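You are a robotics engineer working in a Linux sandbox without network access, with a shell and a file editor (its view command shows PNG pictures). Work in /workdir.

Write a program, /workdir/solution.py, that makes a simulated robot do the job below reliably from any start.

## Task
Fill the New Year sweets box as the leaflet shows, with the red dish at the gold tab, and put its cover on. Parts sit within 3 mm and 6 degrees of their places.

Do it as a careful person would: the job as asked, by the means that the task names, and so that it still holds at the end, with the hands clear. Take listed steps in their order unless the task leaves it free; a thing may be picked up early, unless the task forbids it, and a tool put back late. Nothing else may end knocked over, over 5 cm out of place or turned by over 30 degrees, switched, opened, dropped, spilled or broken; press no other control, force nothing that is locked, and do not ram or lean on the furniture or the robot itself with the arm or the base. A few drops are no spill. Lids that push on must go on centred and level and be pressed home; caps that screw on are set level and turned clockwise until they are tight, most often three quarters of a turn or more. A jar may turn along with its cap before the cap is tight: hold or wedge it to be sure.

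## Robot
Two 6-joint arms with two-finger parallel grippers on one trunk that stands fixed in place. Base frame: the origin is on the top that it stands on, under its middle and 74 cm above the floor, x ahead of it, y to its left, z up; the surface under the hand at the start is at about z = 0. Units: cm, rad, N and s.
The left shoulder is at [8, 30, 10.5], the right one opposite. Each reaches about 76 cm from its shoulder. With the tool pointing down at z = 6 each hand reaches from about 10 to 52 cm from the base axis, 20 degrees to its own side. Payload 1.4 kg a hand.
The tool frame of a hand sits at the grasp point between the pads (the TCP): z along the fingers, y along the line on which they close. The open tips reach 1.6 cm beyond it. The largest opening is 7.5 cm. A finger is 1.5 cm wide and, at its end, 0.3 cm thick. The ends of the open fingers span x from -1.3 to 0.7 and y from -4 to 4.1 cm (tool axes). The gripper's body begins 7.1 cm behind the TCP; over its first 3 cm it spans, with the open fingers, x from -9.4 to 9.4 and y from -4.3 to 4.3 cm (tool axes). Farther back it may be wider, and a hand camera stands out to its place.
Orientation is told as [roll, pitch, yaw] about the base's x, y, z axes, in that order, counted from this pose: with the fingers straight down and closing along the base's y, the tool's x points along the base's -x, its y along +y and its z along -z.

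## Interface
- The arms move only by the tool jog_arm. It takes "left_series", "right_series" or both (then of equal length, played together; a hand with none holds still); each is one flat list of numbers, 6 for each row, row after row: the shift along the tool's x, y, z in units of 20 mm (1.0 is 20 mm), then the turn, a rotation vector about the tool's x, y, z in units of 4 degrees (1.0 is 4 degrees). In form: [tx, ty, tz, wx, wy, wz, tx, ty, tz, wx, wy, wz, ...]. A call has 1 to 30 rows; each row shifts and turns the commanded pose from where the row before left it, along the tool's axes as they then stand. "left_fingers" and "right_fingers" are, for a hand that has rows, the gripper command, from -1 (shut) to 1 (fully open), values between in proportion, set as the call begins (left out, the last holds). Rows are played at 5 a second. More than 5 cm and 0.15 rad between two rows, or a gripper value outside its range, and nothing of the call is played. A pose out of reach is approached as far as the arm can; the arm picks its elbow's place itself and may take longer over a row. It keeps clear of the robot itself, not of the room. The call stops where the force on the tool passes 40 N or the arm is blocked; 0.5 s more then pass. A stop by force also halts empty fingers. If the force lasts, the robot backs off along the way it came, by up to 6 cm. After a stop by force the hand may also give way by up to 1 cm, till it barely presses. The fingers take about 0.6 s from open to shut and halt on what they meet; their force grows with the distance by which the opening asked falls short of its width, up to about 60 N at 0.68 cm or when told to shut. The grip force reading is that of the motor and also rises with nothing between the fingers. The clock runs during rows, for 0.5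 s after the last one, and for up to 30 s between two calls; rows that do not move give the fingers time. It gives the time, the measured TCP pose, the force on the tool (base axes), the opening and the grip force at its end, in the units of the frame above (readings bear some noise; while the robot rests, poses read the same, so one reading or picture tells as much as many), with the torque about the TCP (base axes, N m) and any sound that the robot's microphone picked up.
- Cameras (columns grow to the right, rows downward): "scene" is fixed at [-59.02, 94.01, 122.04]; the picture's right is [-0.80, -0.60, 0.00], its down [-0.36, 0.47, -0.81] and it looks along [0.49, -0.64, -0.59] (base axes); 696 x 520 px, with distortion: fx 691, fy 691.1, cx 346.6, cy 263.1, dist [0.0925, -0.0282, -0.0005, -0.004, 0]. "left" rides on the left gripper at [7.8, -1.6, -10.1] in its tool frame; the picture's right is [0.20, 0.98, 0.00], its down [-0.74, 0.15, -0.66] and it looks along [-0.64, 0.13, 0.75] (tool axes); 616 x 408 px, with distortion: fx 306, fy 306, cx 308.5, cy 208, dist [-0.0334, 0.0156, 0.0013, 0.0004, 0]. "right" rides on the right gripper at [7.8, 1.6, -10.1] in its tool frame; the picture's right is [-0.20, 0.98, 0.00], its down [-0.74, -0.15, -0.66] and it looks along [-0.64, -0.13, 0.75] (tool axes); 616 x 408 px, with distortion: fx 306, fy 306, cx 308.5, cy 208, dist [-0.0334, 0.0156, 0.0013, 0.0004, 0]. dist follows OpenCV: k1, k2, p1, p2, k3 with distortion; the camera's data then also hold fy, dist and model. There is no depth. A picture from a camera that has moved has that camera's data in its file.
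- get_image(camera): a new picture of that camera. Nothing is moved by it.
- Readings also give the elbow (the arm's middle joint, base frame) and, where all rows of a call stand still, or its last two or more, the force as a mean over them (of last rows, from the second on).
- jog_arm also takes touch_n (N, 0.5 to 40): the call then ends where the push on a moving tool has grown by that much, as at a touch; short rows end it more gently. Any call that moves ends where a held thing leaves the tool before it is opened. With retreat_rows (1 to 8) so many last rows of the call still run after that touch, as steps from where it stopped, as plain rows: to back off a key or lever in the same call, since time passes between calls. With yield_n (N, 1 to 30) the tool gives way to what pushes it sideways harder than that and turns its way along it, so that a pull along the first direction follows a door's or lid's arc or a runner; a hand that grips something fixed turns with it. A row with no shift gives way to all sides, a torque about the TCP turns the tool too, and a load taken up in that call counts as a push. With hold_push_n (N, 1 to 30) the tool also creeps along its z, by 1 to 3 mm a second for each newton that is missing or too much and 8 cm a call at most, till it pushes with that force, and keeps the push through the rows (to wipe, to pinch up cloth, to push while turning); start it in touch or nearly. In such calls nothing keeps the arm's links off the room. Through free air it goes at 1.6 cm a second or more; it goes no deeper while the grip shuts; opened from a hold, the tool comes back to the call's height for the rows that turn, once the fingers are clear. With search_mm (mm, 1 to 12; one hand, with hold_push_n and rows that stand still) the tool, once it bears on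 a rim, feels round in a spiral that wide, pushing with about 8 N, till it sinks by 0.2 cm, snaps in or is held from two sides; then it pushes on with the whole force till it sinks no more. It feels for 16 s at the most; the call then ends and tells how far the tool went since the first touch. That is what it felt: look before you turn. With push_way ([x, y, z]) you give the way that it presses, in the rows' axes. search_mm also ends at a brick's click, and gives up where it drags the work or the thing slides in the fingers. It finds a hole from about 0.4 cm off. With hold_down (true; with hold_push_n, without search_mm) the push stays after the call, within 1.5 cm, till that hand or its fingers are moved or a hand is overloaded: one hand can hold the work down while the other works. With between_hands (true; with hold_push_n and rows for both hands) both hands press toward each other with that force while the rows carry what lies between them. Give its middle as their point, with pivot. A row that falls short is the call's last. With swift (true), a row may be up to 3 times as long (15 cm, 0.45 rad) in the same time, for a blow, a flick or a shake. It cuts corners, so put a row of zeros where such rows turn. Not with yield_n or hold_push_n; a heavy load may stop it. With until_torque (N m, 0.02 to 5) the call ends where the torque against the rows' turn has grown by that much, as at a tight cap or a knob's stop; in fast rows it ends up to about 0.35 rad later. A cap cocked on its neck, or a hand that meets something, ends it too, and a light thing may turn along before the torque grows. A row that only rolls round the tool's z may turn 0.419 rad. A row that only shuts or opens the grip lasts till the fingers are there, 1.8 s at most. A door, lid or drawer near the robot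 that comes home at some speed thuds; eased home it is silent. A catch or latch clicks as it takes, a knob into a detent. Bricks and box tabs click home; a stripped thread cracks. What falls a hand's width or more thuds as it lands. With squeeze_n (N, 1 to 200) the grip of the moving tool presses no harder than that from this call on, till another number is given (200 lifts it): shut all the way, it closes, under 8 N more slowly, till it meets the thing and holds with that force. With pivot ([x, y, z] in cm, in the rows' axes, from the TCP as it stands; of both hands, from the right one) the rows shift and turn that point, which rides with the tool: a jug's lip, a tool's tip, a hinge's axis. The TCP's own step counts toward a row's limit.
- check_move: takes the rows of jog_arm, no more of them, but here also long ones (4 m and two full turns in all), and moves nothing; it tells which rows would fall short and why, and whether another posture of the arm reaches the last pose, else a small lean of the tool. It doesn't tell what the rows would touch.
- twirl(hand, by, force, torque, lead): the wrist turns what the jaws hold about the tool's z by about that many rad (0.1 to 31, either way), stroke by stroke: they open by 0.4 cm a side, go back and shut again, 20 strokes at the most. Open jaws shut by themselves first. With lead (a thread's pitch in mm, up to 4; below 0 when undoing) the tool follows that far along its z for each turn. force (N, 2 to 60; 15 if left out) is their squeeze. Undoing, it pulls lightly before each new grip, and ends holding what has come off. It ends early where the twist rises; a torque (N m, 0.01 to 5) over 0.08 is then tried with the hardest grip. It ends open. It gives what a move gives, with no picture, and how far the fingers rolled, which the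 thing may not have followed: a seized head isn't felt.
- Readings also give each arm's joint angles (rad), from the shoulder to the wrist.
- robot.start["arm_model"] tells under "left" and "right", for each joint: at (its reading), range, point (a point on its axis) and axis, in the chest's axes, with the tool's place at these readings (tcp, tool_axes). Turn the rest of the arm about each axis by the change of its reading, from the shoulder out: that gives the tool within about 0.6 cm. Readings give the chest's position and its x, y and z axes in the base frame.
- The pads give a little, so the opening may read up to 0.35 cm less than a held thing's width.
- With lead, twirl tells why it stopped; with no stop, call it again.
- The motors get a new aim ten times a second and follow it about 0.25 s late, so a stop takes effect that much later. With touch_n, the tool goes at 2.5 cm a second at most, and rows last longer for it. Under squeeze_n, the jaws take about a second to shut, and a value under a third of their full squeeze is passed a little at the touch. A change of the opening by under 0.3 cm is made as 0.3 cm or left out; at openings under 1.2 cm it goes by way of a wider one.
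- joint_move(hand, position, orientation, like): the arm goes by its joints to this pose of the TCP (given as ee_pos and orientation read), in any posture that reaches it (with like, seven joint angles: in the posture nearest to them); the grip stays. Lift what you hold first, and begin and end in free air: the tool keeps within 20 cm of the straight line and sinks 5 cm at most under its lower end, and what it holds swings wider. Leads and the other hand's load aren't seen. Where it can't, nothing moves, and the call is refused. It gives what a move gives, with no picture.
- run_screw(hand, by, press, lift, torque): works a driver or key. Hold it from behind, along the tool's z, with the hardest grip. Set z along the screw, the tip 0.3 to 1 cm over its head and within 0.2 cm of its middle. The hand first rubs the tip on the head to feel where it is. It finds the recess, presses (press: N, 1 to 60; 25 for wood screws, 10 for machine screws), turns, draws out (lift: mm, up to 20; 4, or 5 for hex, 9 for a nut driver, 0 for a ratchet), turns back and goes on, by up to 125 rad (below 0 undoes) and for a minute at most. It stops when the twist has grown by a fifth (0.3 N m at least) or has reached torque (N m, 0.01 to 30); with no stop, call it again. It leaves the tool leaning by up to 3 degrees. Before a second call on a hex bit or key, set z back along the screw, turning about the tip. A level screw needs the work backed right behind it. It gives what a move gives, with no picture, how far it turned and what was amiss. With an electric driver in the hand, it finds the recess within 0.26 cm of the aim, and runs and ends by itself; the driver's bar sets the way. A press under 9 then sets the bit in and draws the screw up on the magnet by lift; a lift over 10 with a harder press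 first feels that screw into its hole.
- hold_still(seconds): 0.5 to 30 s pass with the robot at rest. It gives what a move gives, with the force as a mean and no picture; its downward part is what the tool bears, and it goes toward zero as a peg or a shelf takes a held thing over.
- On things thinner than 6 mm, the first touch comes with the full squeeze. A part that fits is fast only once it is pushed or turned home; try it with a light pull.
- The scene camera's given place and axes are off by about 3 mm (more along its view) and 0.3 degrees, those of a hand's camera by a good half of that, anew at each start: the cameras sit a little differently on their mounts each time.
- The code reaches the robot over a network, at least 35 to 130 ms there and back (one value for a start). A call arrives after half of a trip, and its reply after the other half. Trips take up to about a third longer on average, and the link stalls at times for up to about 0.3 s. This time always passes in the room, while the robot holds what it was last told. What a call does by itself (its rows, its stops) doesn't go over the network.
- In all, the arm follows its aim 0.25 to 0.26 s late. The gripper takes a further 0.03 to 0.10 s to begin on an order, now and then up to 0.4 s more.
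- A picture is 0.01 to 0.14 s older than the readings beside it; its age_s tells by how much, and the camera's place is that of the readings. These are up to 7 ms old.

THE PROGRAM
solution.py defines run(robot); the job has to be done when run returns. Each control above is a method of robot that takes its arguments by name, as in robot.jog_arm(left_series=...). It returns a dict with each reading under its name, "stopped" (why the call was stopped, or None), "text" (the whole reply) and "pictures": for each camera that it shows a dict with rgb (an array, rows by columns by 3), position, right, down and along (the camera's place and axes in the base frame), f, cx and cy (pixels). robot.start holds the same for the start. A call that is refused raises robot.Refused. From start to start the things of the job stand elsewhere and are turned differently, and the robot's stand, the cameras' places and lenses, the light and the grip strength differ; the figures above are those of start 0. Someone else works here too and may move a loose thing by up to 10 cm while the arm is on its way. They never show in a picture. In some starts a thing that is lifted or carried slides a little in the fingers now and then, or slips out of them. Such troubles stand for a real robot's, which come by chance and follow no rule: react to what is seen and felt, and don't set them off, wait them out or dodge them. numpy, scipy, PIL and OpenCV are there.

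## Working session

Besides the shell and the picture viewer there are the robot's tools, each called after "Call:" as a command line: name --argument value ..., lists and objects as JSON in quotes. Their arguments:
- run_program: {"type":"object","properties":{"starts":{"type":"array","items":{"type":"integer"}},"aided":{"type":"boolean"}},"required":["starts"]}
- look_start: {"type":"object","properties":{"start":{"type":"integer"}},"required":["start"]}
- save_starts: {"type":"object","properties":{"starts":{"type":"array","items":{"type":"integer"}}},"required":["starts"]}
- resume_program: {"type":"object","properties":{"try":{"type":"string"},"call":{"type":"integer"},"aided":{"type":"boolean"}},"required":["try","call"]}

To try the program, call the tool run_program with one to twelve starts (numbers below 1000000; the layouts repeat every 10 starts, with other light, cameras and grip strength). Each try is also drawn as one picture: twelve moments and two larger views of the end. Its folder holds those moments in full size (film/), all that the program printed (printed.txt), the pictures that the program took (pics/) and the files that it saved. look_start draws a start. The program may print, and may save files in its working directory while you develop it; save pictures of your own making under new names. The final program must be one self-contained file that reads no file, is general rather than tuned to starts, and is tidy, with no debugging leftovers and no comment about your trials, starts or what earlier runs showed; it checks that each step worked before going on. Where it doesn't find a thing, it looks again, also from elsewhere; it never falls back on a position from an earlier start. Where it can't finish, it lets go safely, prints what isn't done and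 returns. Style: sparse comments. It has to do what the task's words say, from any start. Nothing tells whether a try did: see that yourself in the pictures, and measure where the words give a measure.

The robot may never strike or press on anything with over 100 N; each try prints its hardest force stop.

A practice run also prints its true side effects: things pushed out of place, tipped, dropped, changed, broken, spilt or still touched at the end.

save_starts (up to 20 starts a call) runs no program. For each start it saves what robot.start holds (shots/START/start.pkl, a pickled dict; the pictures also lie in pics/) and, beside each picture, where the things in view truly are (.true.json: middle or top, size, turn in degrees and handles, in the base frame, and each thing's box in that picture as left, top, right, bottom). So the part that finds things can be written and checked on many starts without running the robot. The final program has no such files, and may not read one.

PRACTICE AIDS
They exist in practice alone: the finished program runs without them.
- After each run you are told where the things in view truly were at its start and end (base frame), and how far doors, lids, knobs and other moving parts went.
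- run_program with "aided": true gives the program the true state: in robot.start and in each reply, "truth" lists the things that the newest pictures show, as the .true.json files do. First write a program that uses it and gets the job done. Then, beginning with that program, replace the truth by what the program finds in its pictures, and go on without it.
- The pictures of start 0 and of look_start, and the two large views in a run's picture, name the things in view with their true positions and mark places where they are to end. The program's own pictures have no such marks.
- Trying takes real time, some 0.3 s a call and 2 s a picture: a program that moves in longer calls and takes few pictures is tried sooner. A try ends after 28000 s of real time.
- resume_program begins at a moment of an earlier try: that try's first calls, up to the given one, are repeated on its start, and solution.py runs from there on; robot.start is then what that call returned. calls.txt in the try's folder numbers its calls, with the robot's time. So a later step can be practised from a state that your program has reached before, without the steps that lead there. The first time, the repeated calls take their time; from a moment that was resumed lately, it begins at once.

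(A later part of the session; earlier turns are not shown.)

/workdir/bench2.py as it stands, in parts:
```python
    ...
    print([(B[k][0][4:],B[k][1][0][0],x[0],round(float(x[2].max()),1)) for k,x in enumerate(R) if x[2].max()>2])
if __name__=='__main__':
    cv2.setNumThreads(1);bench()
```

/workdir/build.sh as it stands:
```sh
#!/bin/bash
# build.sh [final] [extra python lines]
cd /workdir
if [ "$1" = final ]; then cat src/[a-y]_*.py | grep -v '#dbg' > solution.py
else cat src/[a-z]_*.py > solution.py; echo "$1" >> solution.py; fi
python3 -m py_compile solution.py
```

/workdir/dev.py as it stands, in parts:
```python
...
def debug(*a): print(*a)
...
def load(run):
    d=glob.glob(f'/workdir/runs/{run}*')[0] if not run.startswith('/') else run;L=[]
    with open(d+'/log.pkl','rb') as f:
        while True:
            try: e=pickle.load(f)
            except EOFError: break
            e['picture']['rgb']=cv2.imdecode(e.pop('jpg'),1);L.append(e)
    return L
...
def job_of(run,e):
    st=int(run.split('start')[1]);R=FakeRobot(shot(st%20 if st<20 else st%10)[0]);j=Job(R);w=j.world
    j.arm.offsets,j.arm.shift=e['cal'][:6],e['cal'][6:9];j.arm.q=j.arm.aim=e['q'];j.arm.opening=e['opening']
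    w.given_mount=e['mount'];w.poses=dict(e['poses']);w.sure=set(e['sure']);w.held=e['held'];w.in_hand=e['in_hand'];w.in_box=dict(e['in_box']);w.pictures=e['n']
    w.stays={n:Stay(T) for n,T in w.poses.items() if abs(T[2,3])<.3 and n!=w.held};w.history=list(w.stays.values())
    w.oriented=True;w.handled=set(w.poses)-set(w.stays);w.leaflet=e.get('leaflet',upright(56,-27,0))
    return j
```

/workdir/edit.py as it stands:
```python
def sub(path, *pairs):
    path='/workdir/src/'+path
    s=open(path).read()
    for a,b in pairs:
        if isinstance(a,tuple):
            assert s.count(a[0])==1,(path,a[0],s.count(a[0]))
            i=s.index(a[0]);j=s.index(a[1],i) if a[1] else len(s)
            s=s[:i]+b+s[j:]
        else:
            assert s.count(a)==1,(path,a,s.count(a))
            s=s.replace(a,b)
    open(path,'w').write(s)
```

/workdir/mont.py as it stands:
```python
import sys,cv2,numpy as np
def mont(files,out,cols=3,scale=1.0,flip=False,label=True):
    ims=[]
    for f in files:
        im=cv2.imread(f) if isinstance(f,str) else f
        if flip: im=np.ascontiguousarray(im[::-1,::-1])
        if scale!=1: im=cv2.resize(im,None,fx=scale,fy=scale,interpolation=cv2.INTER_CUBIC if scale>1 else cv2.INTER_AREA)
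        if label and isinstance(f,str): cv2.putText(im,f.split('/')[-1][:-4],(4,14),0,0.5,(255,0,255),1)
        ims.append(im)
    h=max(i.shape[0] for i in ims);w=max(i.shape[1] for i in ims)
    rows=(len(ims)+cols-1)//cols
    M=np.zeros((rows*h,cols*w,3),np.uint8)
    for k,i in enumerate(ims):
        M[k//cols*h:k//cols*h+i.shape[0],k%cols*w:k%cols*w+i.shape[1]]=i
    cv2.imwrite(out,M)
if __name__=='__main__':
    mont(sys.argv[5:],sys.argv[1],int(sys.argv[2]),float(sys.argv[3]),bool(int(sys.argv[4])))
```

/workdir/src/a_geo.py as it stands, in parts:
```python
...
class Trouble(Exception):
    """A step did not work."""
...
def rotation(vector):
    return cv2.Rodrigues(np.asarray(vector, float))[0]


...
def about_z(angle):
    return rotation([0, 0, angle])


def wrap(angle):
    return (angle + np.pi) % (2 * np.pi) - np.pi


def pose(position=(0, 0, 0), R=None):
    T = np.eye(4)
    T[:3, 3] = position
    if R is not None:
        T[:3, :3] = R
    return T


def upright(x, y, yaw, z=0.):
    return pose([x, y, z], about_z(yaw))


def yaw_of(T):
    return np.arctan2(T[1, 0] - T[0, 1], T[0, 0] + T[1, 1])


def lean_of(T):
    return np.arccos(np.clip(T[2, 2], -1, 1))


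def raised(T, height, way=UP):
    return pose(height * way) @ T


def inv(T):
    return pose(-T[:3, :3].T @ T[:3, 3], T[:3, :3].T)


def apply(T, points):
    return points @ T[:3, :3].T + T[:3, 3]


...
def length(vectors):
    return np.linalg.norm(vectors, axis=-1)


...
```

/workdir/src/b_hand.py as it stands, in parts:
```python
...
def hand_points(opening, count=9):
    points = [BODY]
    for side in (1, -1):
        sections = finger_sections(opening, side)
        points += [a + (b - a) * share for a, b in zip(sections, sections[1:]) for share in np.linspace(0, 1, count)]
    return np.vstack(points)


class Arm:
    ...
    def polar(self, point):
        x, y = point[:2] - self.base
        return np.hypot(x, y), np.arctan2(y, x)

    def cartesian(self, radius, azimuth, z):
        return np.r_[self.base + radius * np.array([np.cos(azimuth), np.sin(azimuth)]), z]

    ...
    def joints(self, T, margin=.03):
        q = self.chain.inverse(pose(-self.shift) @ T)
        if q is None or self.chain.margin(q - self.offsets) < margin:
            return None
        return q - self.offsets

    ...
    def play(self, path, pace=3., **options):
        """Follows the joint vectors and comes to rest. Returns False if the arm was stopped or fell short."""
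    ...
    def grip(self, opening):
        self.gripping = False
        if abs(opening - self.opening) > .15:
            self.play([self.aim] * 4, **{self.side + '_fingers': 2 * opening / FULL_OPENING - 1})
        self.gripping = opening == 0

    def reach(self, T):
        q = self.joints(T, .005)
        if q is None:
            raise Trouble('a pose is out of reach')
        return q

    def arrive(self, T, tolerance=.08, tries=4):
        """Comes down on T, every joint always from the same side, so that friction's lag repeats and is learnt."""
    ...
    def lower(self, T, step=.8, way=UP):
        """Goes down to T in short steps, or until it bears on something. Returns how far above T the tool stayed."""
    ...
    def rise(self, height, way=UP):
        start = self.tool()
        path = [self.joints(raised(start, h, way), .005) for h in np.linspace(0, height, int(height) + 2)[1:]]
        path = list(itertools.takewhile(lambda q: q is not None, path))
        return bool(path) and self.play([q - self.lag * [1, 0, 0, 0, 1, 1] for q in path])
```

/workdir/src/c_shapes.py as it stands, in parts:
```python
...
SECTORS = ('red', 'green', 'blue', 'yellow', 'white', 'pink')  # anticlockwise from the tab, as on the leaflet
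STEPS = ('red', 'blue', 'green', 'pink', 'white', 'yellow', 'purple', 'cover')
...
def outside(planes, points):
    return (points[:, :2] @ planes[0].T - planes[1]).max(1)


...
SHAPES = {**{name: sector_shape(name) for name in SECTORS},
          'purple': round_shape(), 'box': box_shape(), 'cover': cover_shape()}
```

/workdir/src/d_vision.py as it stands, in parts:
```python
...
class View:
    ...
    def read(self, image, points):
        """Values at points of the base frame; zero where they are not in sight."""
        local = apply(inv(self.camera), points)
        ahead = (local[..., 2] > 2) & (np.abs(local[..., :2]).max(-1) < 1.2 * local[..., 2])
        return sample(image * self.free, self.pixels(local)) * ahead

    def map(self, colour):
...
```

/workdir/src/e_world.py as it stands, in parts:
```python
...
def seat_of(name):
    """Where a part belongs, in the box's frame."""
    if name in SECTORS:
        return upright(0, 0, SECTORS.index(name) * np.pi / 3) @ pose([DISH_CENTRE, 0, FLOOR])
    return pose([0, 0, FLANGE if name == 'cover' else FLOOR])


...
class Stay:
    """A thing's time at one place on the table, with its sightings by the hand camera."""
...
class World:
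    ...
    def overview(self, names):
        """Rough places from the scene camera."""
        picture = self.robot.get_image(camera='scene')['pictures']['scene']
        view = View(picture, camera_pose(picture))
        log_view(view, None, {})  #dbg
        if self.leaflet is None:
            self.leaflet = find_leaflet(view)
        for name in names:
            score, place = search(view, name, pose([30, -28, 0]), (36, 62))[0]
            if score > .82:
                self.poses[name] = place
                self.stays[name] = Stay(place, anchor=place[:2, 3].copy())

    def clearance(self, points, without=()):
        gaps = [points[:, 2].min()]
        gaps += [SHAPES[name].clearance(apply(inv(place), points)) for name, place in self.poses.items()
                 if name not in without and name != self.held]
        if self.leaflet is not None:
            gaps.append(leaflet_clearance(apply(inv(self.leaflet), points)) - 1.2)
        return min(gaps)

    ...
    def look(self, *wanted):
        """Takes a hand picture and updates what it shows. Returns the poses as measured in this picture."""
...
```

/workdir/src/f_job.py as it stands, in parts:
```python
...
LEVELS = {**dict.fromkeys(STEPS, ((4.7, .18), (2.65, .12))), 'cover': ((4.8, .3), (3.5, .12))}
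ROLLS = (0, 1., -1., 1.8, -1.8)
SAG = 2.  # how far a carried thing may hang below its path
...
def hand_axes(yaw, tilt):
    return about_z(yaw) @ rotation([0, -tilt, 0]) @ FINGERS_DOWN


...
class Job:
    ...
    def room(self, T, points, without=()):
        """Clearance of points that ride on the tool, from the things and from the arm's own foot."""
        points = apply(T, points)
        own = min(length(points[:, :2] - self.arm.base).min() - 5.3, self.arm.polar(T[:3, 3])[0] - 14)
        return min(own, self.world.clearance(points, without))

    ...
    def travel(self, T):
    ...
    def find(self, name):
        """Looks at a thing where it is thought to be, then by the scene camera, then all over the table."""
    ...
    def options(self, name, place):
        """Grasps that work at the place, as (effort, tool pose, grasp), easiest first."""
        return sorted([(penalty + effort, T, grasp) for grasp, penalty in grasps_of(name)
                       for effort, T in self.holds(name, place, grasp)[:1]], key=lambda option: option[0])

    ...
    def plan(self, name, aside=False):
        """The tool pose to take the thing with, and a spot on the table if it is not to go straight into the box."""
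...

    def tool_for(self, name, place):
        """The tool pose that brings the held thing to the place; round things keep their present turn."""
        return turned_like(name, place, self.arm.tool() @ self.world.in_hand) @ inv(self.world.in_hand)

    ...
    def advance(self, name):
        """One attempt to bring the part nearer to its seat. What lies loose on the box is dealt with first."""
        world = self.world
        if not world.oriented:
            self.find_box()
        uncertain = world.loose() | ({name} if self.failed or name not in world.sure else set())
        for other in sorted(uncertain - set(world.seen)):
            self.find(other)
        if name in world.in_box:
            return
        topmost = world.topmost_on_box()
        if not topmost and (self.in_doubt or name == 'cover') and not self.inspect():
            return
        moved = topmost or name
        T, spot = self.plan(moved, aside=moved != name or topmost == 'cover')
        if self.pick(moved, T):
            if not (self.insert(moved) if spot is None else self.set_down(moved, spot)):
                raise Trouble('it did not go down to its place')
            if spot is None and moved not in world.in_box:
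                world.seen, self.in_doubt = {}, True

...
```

```bash
cd /workdir; cat > t18.py <<'E'
from dev import *
import os,re
for d in sorted(glob.glob('runs/0[12]*')):
    if not os.path.exists(d+'/debug.txt'): continue
    T=open(d+'/debug.txt').read()
    ms=[m for m in re.finditer(r'new stay (\w+) ([\d.]+)\n(?:.*\n)*?LOOK (\d+) t ([\d.]+)',T) if float(m[2])>3.5]
    if not ms: continue
    L=load(os.path.basename(d))
    for m in ms:
        i=int(m[3]);n=m[1];k=i-1
        while 'poses' not in L[k]: k-=1
        a,b=L[k]['poses'][n],L[i]['poses'][n]
        r=lambda P:np.hypot(P[0,3]-6,P[1,3]+30)
        print(d[5:],n,m[4],a[:2,3],b[:2,3],round(r(a),1),round(r(b),1),round(np.degrees(wrap(yaw_of(b)-yaw_of(a)))))
E
python3 t18.py
```

```text
013_start5 box 241.7 [ 29.44 -24.73] [ 21.96 -15.27] 24.0 21.7 34
016_start26 green 94.3 [ 43.96 -49.56] [ 41.16 -43.14] 42.7 37.5 -5
016_start27 yellow 345.8 [ 41.45 -63.4 ] [ 37.29 -57.44] 48.7 41.6 -3
018_start28 red 72.2 [ 28.36 -64.51] [ 22.87 -62.88] 41.1 37.0 0
018_start29 box 395.9 [ 28.07 -20.33] [ 24.3  -27.15] 24.1 18.5 -7
018_start33 box 217.3 [ 29.5  -20.64] [17.9 -2.4] 25.3 30.1 3
018_start33 box 225.5 [17.9 -2.4] [17.11  3.32] 30.1 35.1 26
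018_start33 cover 264.2 [35.83 14.23] [38.26 20.26] 53.4 59.7 -89
018_start34 purple 375.3 [ 50.65 -13.68] [ 49.15 -20.07] 47.5 44.3 169
018_start34 box 519.2 [ 30.  -24.8] [ 23.57 -32.16] 24.6 17.7 -2
019_start29 purple 324.6 [ 48.77 -14.04] [48.46 -7.77] 45.7 47.9 -160
019_start31 pink 185.6 [ 30.61 -44.67] [ 31.61 -50.31] 28.7 32.7 0
019_start33 cover 413.1 [35.75 14.13] [42.19 18.85] 53.2 60.8 41
019_start34 yellow 265.6 [ 50.96 -64.52] [ 52.86 -57.55] 56.7 54.4 -3
019_start37 red 79.1 [ 23.05 -74.57] [ 22.82 -68.59] 47.7 42.1 3
019_start38 white 268.4 [ 10.42 -69.54] [ 12.  -63.7] 39.8 34.2 -8
020_start39 green 169.9 [ 45.89 -45.66] [ 54.41 -48.11] 42.9 51.7 0
020_start40 green 164.4 [ 46.6  -44.85] [ 46.08 -34.93] 43.2 40.4 1
020_start45 purple 381.4 [ 49.29 -17.06] [ 47.76 -10.19] 45.2 46.2 90
020_start47 red 63.7 [ 22.77 -73.81] [ 23.31 -67.25] 46.9 41.1 1
020_start52 red 54.0 [ 27.99 -62.67] [ 21.11 -58.69] 39.4 32.4 -1
```

```bash
cd /workdir; python3 - <<'E'
from edit import sub
sub('f_job.py',
 ("    def tool_for(self, name, place):",'''    def hooks(self, name):
        """Tool poses with the fingertips just behind the near wall of a dish."""
        arm, place = self.arm, self.world.poses[name]
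        radius, azimuth = arm.polar(place[:3, 3])
        for tilt, beyond in itertools.product(np.radians([35, 45, 52, 58, 63]), np.arange(-4, 2, .3)):
            tip = arm.cartesian(radius + beyond, azimuth, 2.3)
            T = pose(tip, about_z(azimuth) @ rotation([0, -tilt, 0]) @ hand_axes(-np.pi / 2, 0)) @ pose([-.2, 0, -1.6])
            if (outside(SHAPES[name].inner, apply(inv(place), tip[None]))[0] < 0 and self.room(T, hand_points(HOOK_OPENING, 30)) > .15
                    and arm.joints(T) is not None and arm.joints(raised(T, 3.5)) is not None):
                yield T

    def draw_near(self, name):
        """Pulls a dish that stands too far off to be grasped toward the arm."""
        arm, world = self.arm, self.world
        arm.grip(HOOK_OPENING)
        T, place = next(self.hooks(name), None), world.poses[name]
        if T is None or not self.travel(raised(T, 3.5)):
            raise Trouble('it is out of reach')
        world.look(name)
        if length((world.poses[name] - place)[:2, 3]) > 1:
            return
        inward = -about_z(arm.polar(place[:3, 3])[1])[:, 0]
        points = np.vstack([hand_points(HOOK_OPENING), apply(inv(T) @ raised(place, 1.), SHAPES[name].hull)])
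        pulls = list(itertools.takewhile(lambda pull: self.room(raised(T, pull, inward), points, [name]) > .3, range(1, 12)))
        if not pulls or not arm.arrive(raised(T, 2.), .3, 2) or arm.lower(T) > .5:
            raise Trouble('it cannot be drawn near')
        arm.play([arm.reach(raised(T, pull, inward)) - arm.lag for pull in pulls], pace=.7)
        arm.rise(4.)
        world.poses[name] = raised(place, pulls[-1], inward)
        world.stays.pop(name, None)
        self.find(name)

    def tool_for(self, name, place):'''),
 ("ROLLS = (","HOOK_OPENING = .3\nROLLS = ("),
 ("""        T, spot = self.plan(moved,""","""        if moved != 'cover' and not topmost and not self.options(moved, world.poses[moved]):
            self.draw_near(moved)
            return
        T, spot = self.plan(moved,"""))
E
cat > t19.py <<'E'
from dev import *
import dev
dev.debug=lambda *a:None
run='020_start41';L=load(run);j=job_of(run,[e for e in L if e.get("held")=="red"][0]);w=j.world;w.held=None
w.poses={'box':w.poses['box']}
for name,az in(('yellow',-.8),('purple',.7)):
  for r in range(60,78,2):
    out=[]
    for yaw in (np.radians(np.arange(0,360,30)) if name in SECTORS else [0]):
        w.poses[name]=upright(*j.arm.cartesian(r,az,0)[:2],yaw+az)
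        T=next(j.hooks(name),None);out.append(None if T is None else (round(np.degrees(lean_of(-T))),round((T@w.mount)[2,3])))
    print(name,r,out)
  del w.poses[name]
E
python3 t19.py
```

```text
yellow 60 [(35, 13), (35, 13), (35, 13), (35, 13), (35, 13), (35, 13), (35, 13), (35, 13), (35, 13), (35, 13), (35, 13), (35, 13)]
yellow 62 [(35, 13), (35, 13), (35, 13), (35, 13), (35, 13), (35, 13), (35, 13), (35, 13), (35, 13), (35, 13), (35, 13), (35, 13)]
yellow 64 [(35, 13), (35, 13), (35, 13), (35, 13), (35, 13), (35, 13), (35, 13), (35, 13), (35, 13), (35, 13), (35, 13), (35, 13)]
yellow 66 [(35, 13), (35, 13), (35, 13), (35, 13), (35, 13), (35, 13), (35, 13), (35, 13), (35, 13), (35, 13), (35, 13), (35, 13)]
yellow 68 [(45, 12), (45, 12), (45, 12), (45, 12), (45, 12), (45, 12), (45, 12), (45, 12), (45, 12), (45, 12), (45, 12), (45, 12)]
yellow 70 [(45, 12), (45, 12), (45, 12), (45, 12), (45, 12), (45, 12), (45, 12), (52, 11), (45, 12), (45, 12), (45, 12), (45, 12)]
yellow 72 [(52, 11), (52, 11), (58, 10), (52, 11), (52, 11), (52, 11), (52, 11), (58, 10), (58, 10), (52, 11), (52, 11), (52, 11)]
yellow 74 [None, None, None, None, None, None, None, None, None, None, None, None]
yellow 76 [None, None, None, None, None, None, None, None, None, None, None, None]
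purple 60 [(35, 13)]
purple 62 [(35, 13)]
purple 64 [(35, 13)]
purple 66 [(35, 13)]
purple 68 [(45, 12)]
purple 70 [(45, 12)]
purple 72 [None]
purple 74 [None]
purple 76 [None]
```

```bash
cd /workdir; ./build.sh "
_hooks = Job.hooks
def run(robot):
    job = Job(robot); job.survey()
    for name, least in (('yellow', .95), ('purple', .7), ('green', .5)):
        Job.hooks = lambda self, name: (T for T in _hooks(self, name) if lean_of(-T) > least)
        a = job.world.poses[name]
        try: job.draw_near(name)
        except Trouble as t: print(name, t); job.free_hand()
        b = job.world.poses[name]
        print(name, a[:2, 3], b[:2, 3], np.degrees(wrap(yaw_of(b) - yaw_of(a))))
    job.withdraw()
"
```

```text
(no output)
```

Call:
run_program --starts '[42,43,46]'

```text
start 42: the program ran to its end; ended at 135 s after 77 calls; force stops 0; side effects: none; picture: runs/021_start42/film.png
truly, at the start (base frame, cm): lacquer sweets box middle [26.2, -24.2, 1.5], turned -90.0 degrees; ginger dish middle [28.9, -62.8, 1.6], turned 76.0 degrees; lotus seed dish middle [51.2, -55.6, 1.6], turned -16.0 degrees; coconut dish middle [7.1, -50.7, 1.6], turned -115.0 degrees; melon seed dish middle [55.6, -70.9, 1.6], turned -70.0 degrees; kumquat dish middle [7.1, -65.7, 1.6], turned -98.0 degrees; winter melon dish middle [35.3, -45.7, 1.6], turned -80.0 degrees; peanut dish middle [48.9, -14.8, 2.5], turned -88.0 degrees; sweets box cover middle [35.3, 10.8, 4.2], turned 175.0 degrees
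truly, at the end (base frame, cm): lacquer sweets box middle [26.2, -24.2, 1.5], turned -90.0 degrees; ginger dish middle [28.9, -62.8, 1.6], turned 76.0 degrees; lotus seed dish middle [46.5, -53.5, 1.6], turned -21.0 degrees; coconut dish middle [7.1, -50.7, 1.6], turned -115.0 degrees; melon seed dish middle [55.6, -70.9, 1.6], turned -70.0 degrees; kumquat dish middle [7.1, -65.7, 1.6], turned -98.0 degrees; winter melon dish middle [35.3, -45.7, 1.6], turned -80.0 degrees; peanut dish middle [44.3, -16.6, 2.5], turned -93.0 degrees; sweets box cover middle [35.3, 10.8, 4.2], turned 175.0 degrees; leaflet middle [65.9, -25.0, 13.3], turned -90.0 degrees
yellow it cannot be drawn near
yellow [ 54.82 -70.59] [ 54.83 -70.72] -0.1653521024231046
purple [ 47.84 -14.11] [ 43.31 -15.98] -103.34902500989654
green [ 50.44 -55.16] [ 45.63 -53.08] -4.878157256926725

start 43: the program ran to its end; ended at 124 s after 78 calls; force stops 0; side effects: none; picture: runs/021_start43/film.png
truly, at the start (base frame, cm): lacquer sweets box middle [29.1, -21.5, 1.5], turned -88.0 degrees; ginger dish middle [31.1, -72.0, 1.6], turned 84.0 degrees; lotus seed dish middle [45.9, -47.5, 1.6], turned -104.0 degrees; coconut dish middle [10.6, -46.8, 1.6], turned 34.0 degrees; melon seed dish middle [60.5, -60.1, 1.6], turned 11.0 degrees; kumquat dish middle [8.1, -65.8, 1.6], turned 144.0 degrees; winter melon dish middle [31.4, -52.1, 1.6], turned -83.0 degrees; peanut dish middle [49.9, -10.9, 2.5], turned -87.0 degrees; sweets box cover middle [36.0, 12.7, 4.2], turned 72.0 degrees; leaflet middle [65.7, -26.6, 13.3], turned -90.0 degrees
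truly, at the end (base frame, cm): lacquer sweets box middle [29.1, -21.5, 1.5], turned -88.0 degrees; ginger dish middle [31.1, -72.0, 1.6], turned 84.0 degrees; lotus seed dish middle [36.4, -44.1, 1.6], turned -114.0 degrees; coconut dish middle [10.6, -46.8, 1.6], turned 34.0 degrees; melon seed dish middle [57.3, -58.4, 1.6], turned 4.0 degrees; kumquat dish middle [8.1, -65.8, 1.6], turned 144.0 degrees; winter melon dish middle [31.4, -52.1, 1.6], turned -83.0 degrees; peanut dish middle [46.2, -12.7, 2.5], turned -90.0 degrees; sweets box cover middle [36.0, 12.7, 4.2], turned 72.0 degrees; leaflet middle [65.7, -26.6, 13.3], turned -90.0 degrees; folded pink t-shirt middle [25.3, 90.7, 5.2], turned -90.0 degrees; folded white t-shirt middle [26.0, 90.7, 3.1], turned -89.0 degrees; folded blue t-shirt middle [24.7, 91.3, 1.0], turned -91.0 degrees
yellow [ 60.15 -60.09] [ 57.03 -58.46] -6.944512163828035
purple [ 49.14 -10.84] [ 45.88 -12.51] 86.52993348834937
green [ 45.5  -47.29] [ 35.89 -44.03] -6.783359565319687

start 46: the program ran to its end; ended at 123 s after 70 calls; force stops 0; side effects: none; picture: runs/021_start46/film.png
truly, at the start (base frame, cm): lacquer sweets box middle [27.9, -20.6, 1.5], turned -84.0 degrees; ginger dish middle [26.9, -67.1, 1.6], turned 134.0 degrees; lotus seed dish middle [44.9, -49.2, 1.6], turned 70.0 degrees; coconut dish middle [10.6, -47.2, 1.6], turned 38.0 degrees; melon seed dish middle [57.7, -63.8, 1.6], turned -33.0 degrees; kumquat dish middle [6.2, -61.8, 1.6], turned -177.0 degrees; winter melon dish middle [31.8, -52.0, 1.6], turned -89.0 degrees; peanut dish middle [49.5, -12.2, 2.5], turned -82.0 degrees; sweets box cover middle [38.4, 16.2, 4.2], turned 102.0 degrees
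truly, at the end (base frame, cm): lacquer sweets box middle [27.9, -20.6, 1.5], turned -84.0 degrees; ginger dish middle [26.9, -67.1, 1.6], turned 134.0 degrees; lotus seed dish middle [50.5, -48.6, 1.6], turned 67.0 degrees; coconut dish middle [10.6, -47.2, 1.6], turned 38.0 degrees; melon seed dish middle [52.9, -60.8, 1.6], turned -41.0 degrees; kumquat dish middle [6.2, -61.8, 1.6], turned -177.0 degrees; winter melon dish middle [31.8, -52.0, 1.6], turned -89.0 degrees; peanut dish middle [46.2, -13.8, 2.5], turned -88.0 degrees; sweets box cover middle [38.4, 16.2, 4.2], turned 102.0 degrees; leaflet middle [65.9, -23.3, 13.3], turned -91.0 degrees; folded pink t-shirt middle [25.3, 90.7, 5.2], turned -90.0 degrees; folded white t-shirt middle [26.0, 90.7, 3.1], turned -89.0 degrees; folded blue t-shirt middle [24.7, 91.3, 1.0], turned -91.0 degrees
yellow [ 57.75 -63.94] [ 52.95 -60.87] -8.072274002978236
purple [ 49.63 -12.2 ] [ 46.17 -13.61] -102.73338635282376
green [ 44.79 -49.2 ] [ 50.49 -48.85] -3.1008379605791023
```

```bash
cd /workdir; for s in 42 43; do tail -n 32 runs/021_start$s/debug.txt | cut -c1-170; echo; done
```

```text
LOOK 6 t 33.5 tcp [ 28.02 -61.22  10.88] red:0.99/122 yellow:0.68/113
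  sought blue ['0.63/99', '0.27/42', '0.27/38', '0.27/27']
LOOK 7 t 37.2 tcp [  6.29 -48.05  14.63] red:0.79/132 blue:0.63/99
  sought green ['0.68/107', '0.24/29', '0.19/30', '0.51/78']
LOOK 8 t 42.2 tcp [ 44.7  -52.23  13.94] green:0.68/107 yellow:0.72/38
  sought white ['0.90/95', '0.17/19', '0.26/26', '0.08/9']
LOOK 9 t 47.4 tcp [  4.87 -66.06  10.51] white:0.90/95
  sought cover ['0.95/142']
LOOK 10 t 57.1 tcp [30.38  4.13 17.  ] cover:0.95/142
LOOK 11 t 70.1 tcp [ 54.22 -69.88   6.78] yellow:0.87/107
  arrive [ 2.02  0.91 11.48] [  3.63 -14.77   3.58  -5.34   4.88   2.84]
  arrive [ 0.8   2.23 -3.49] [  6.86 -12.05   3.23   0.72   7.85   8.17]
  lower 1.1 [-0.6  -0.08  1.1 ] [-0.2, 0.3, 0.0] 0.31
  lower 0.55 [ 0.96 -1.85  5.5 ] [0.7, 0.3, 0.7] 0.31
  lower 0.0 [ 0.42 -1.7   5.55] [-0.3, 0.8, 1.2] 0.31
  lower 0 [ 0.94 -1.02  5.13] [0.3, 1.1, 2.2] 0.29
  lower 0 [ 1.34 -0.62  5.02] [0.4, 0.9, 1.7] 0.29
LOOK 12 t 91.6 tcp [ 45.6  -15.46   7.6 ] purple:0.79/94
  arrive [-5.59 -1.8  -8.89] [  2.3  -19.19   3.84  -1.53  -1.73   5.89]
  arrive [ 0.64 -1.22 -2.36] [  1.59 -13.8   -0.08   3.99   2.77   7.27]
  lower 1.18 [ 0.59 -0.61  0.62] [-0.7, 0.8, 0.2] 0.37
  lower 0.59 [-0.86  0.7  -0.78] [-0.4, 0.0, 1.0] 0.37
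  lower 0.0 [ 1.07 -0.4   2.15] [-0.1, 0.0, 0.8] 0.37
  sought purple ['0.13/14', '0.83/92']
LOOK 13 t 108.9 tcp [ 41.77 -16.89  11.23] box:0.92/44 purple:0.83/92
LOOK 14 t 117.0 tcp [ 48.45 -54.05   6.56] green:0.69/97 yellow:0.69/112
  arrive [1.02 0.22 1.23] [  2.31 -13.96  -3.65   7.29   1.15   5.42]
  lower 1.42 [-0.37  0.02 -0.75] [0.4, 0.5, 0.6] 0.37
  lower 0.71 [ 0.43 -0.59  0.7 ] [-0.3, 1.1, 0.9] 0.37
  lower 0.0 [ 1.02 -1.19 -0.04] [0.4, -0.4, 0.6] 0.37
  sought green ['0.34/42', '0.64/89', '0.15/22', '0.21/24', '0.25/42']
LOOK 15 t 132.0 tcp [ 40.67 -50.04  14.24] red:0.76/53 green:0.64/89

  sought blue ['0.95/102', '0.30/38', '0.44/49', '0.43/41']
LOOK 7 t 33.9 tcp [ 11.05 -48.31  14.89] blue:0.95/102 pink:0.91/151
  sought white ['0.86/119', '0.25/36', '0.21/28', '0.19/17']
LOOK 8 t 36.4 tcp [  6.69 -64.34  11.17] red:0.86/62 white:0.86/119
  sought yellow ['0.81/114', '0.33/49', '0.21/38', '0.18/32']
LOOK 9 t 41.6 tcp [ 46.65 -52.05  19.31] yellow:0.81/114
  sought cover ['0.94/137']
LOOK 10 t 48.6 tcp [31.05  6.05 17.01] cover:0.94/137
LOOK 11 t 62.3 tcp [ 58.79 -60.13   6.58] yellow:0.87/132
  arrive [1.33 1.06 7.81] [ 1.76 -9.63 -1.17  3.12 -0.53  4.95]
  arrive [1.29 0.53 1.76] [  3.77 -10.27  -6.25   9.24   2.02   7.52]
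  lower 1.45 [-0.69 -2.24  2.47] [0.3, 0.3, 0.3] 0.22
  lower 0.73 [-1.24 -2.21  0.62] [0.7, -0.5, -0.1] 0.22
  lower 0.0 [-0.27 -1.47  3.07] [-0.9, -0.4, 1.3] 0.22
  lower 0 [ 0.1  -1.16  2.98] [0.7, 0.0, 0.8] 0.22
  lower 0 [ 1.57 -0.24  2.89] [-0.6, 0.1, 0.5] 0.22
LOOK 12 t 79.2 tcp [ 48.48 -54.2   12.83] yellow:0.81/118
LOOK 13 t 83.4 tcp [ 47.05 -12.36   6.79] purple:0.84/101
  arrive [-2.98  0.77 -5.12] [  0.99 -13.26  -5.15   4.36   1.65   5.36]
  arrive [-0.15  0.02 -3.27] [ 2.11 -7.6  -5.08  3.34  4.68  5.34]
  lower 1.12 [1.17 0.57 1.82] [0.3, 0.7, 0.9] 0.22
  lower 0.56 [0.26 0.08 1.29] [0.1, 1.1, 0.3] 0.22
  lower 0.0 [-0.5   0.17  1.18] [0.5, 1.5, 0.5] 0.22
  sought purple ['0.41/46', '0.85/97']
LOOK 14 t 98.2 tcp [ 40.43 -14.9   14.48] box:0.95/74 purple:0.85/97 cover:0.97/47
LOOK 15 t 106.0 tcp [ 43.19 -46.35   6.84] green:0.78/102 yellow:0.74/117
  arrive [-0.28  2.37 -1.44] [ 4.11 -8.61 -5.07  6.16  0.98  7.2 ]
  lower 1.24 [-0.93  0.17  1.  ] [-0.9, -1.2, 1.0] 0.22
  lower 0.62 [-1.18 -0.92  0.01] [0.5, 0.7, 1.3] 0.22
  lower 0.0 [ 0.09 -0.81  0.19] [0.0, -0.5, 0.5] 0.22
  sought green ['0.24/26', '0.79/108', '0.28/33', '0.28/28', '0.16/22']
LOOK 16 t 121.9 tcp [ 32.69 -41.94  14.65] box:0.87/45 red:0.79/130 green:0.79/108 pink:0.87/141
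```

```bash
cd /workdir; python3 - <<'E'
from edit import sub
sub('f_job.py',("hand_points(HOOK_OPENING, 30)) > .15","hand_points(HOOK_OPENING, 30)) > .3"),("or arm.lower(T) > .5:\n            raise Trouble('it cannot","or arm.lower(T) > .7:\n            raise Trouble('it cannot"))
sub('e_world.py',("pose([30, -28, 0]), (36, 62)","pose([32, -28, 0]), (40, 62)"))
E
./build.sh
cat > t20.py <<'E'
"""offline planning on random layouts"""
from dev import *
import dev,multiprocessing as mp
dev.debug=lambda *a:None
run='020_start41';E0=[e for e in load(run) if e.get("held")=="red"][0]
NOM={'red':(29,-64),'green':(45,-47),'blue':(18,-46),'yellow':(45,-63),'white':(12,-62),'pink':(31,-46),'purple':(49,-13),'cover':(37,12)}
def trial(seed):
    rng=np.random.default_rng(seed);j=job_of(run,E0);w=j.world;w.held=None;w.in_box={};w.handled=set()
    j.arm.offsets=rng.normal(0,.035,6);j.arm.shift=np.r_[rng.normal(0,.5,2),0]
    w.leaflet=upright(57,rng.uniform(-29,-19),rng.normal(0,.02))
    w.poses={'box':upright(rng.uniform(25.5,32),rng.uniform(-26,-19),rng.integers(4)*np.pi/2+rng.normal(0,.08))}
    for n in rng.permutation(STEPS):
        for k in range(3000):
            s=(4 if n in('cover','purple') else 6)*(1+k/1000)
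            P=upright(*(NOM[n]+rng.normal(0,s,2)),rng.uniform(0,6.3));r=j.arm.polar(P[:3,3])[0]
            H=apply(raised(P,1.5),SHAPES[n].hull[SHAPES[n].hull[:,2]==0])
            if w.clearance(H)>.8 and 15<r<69 and (n!='cover' or r<64) and all(SHAPES[n].clearance(apply(inv(P)@raised(T,1.),SHAPES[o].hull[SHAPES[o].hull[:,2]==0]))>.5 for o,T in w.poses.items()): break
        w.poses[str(n)]=P
    w.stays={n:Stay(T) for n,T in w.poses.items()};w.history=list(w.stays.values());out=[];bad=False
    for name in STEPS:
        s=name[:3]
        for k in range(4):
            P=w.poses[name];r,az=j.arm.polar(P[:3,3])
            if name!='cover' and not j.options(name,P):
                if next(j.hooks(name),None) is None or r<40: s+=f' NOHOOK r{r:.0f} az{az:.1f}';bad=True;break
                w.poses[name]=raised(P,6,-about_z(az)[:,0]);s+=' H';continue
            try: T,spot=j.plan(name)
            except Trouble: s+=f' FAIL r{r:.0f} az{az:.1f} box{j.arm.polar(w.poses["box"][:3,3])[0]:.0f} seat{len(j.options(name,w.poses["box"]@seat_of(name)))}';bad=True;break
            s+=f' {np.degrees(lean_of(-T)):.0f}'
            if spot is None: break
            s+='S';w.poses[name]=spot
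        else: s+=' LOOP';bad=True
        w.poses[name]=w.poses['box']@seat_of(name);out.append(s)
    return bad,f"{seed} "+' | '.join(out)
if __name__=='__main__':
    cv2.setNumThreads(1)
    R=mp.Pool().map(trial,range(int(sys.argv[1]),int(sys.argv[2])))
    for b,s in R:
        if b or len(R)<20: print(s)
    print(sum(b for b,s in R),len(R),'hooks',sum(' H' in s for b,s in R),'double staging',sum('S' in t[t.find('S')+1:] for b,s in R for t in s.split('|') if 'S' in t))
E
nproc; time OMP_NUM_THREADS=1 OPENBLAS_NUM_THREADS=1 python3 t20.py 0 100
```

```text
2
0 100 hooks 1 double staging 0
real	5m29.064s
user	9m8.064s
sys	0m0.272s
```

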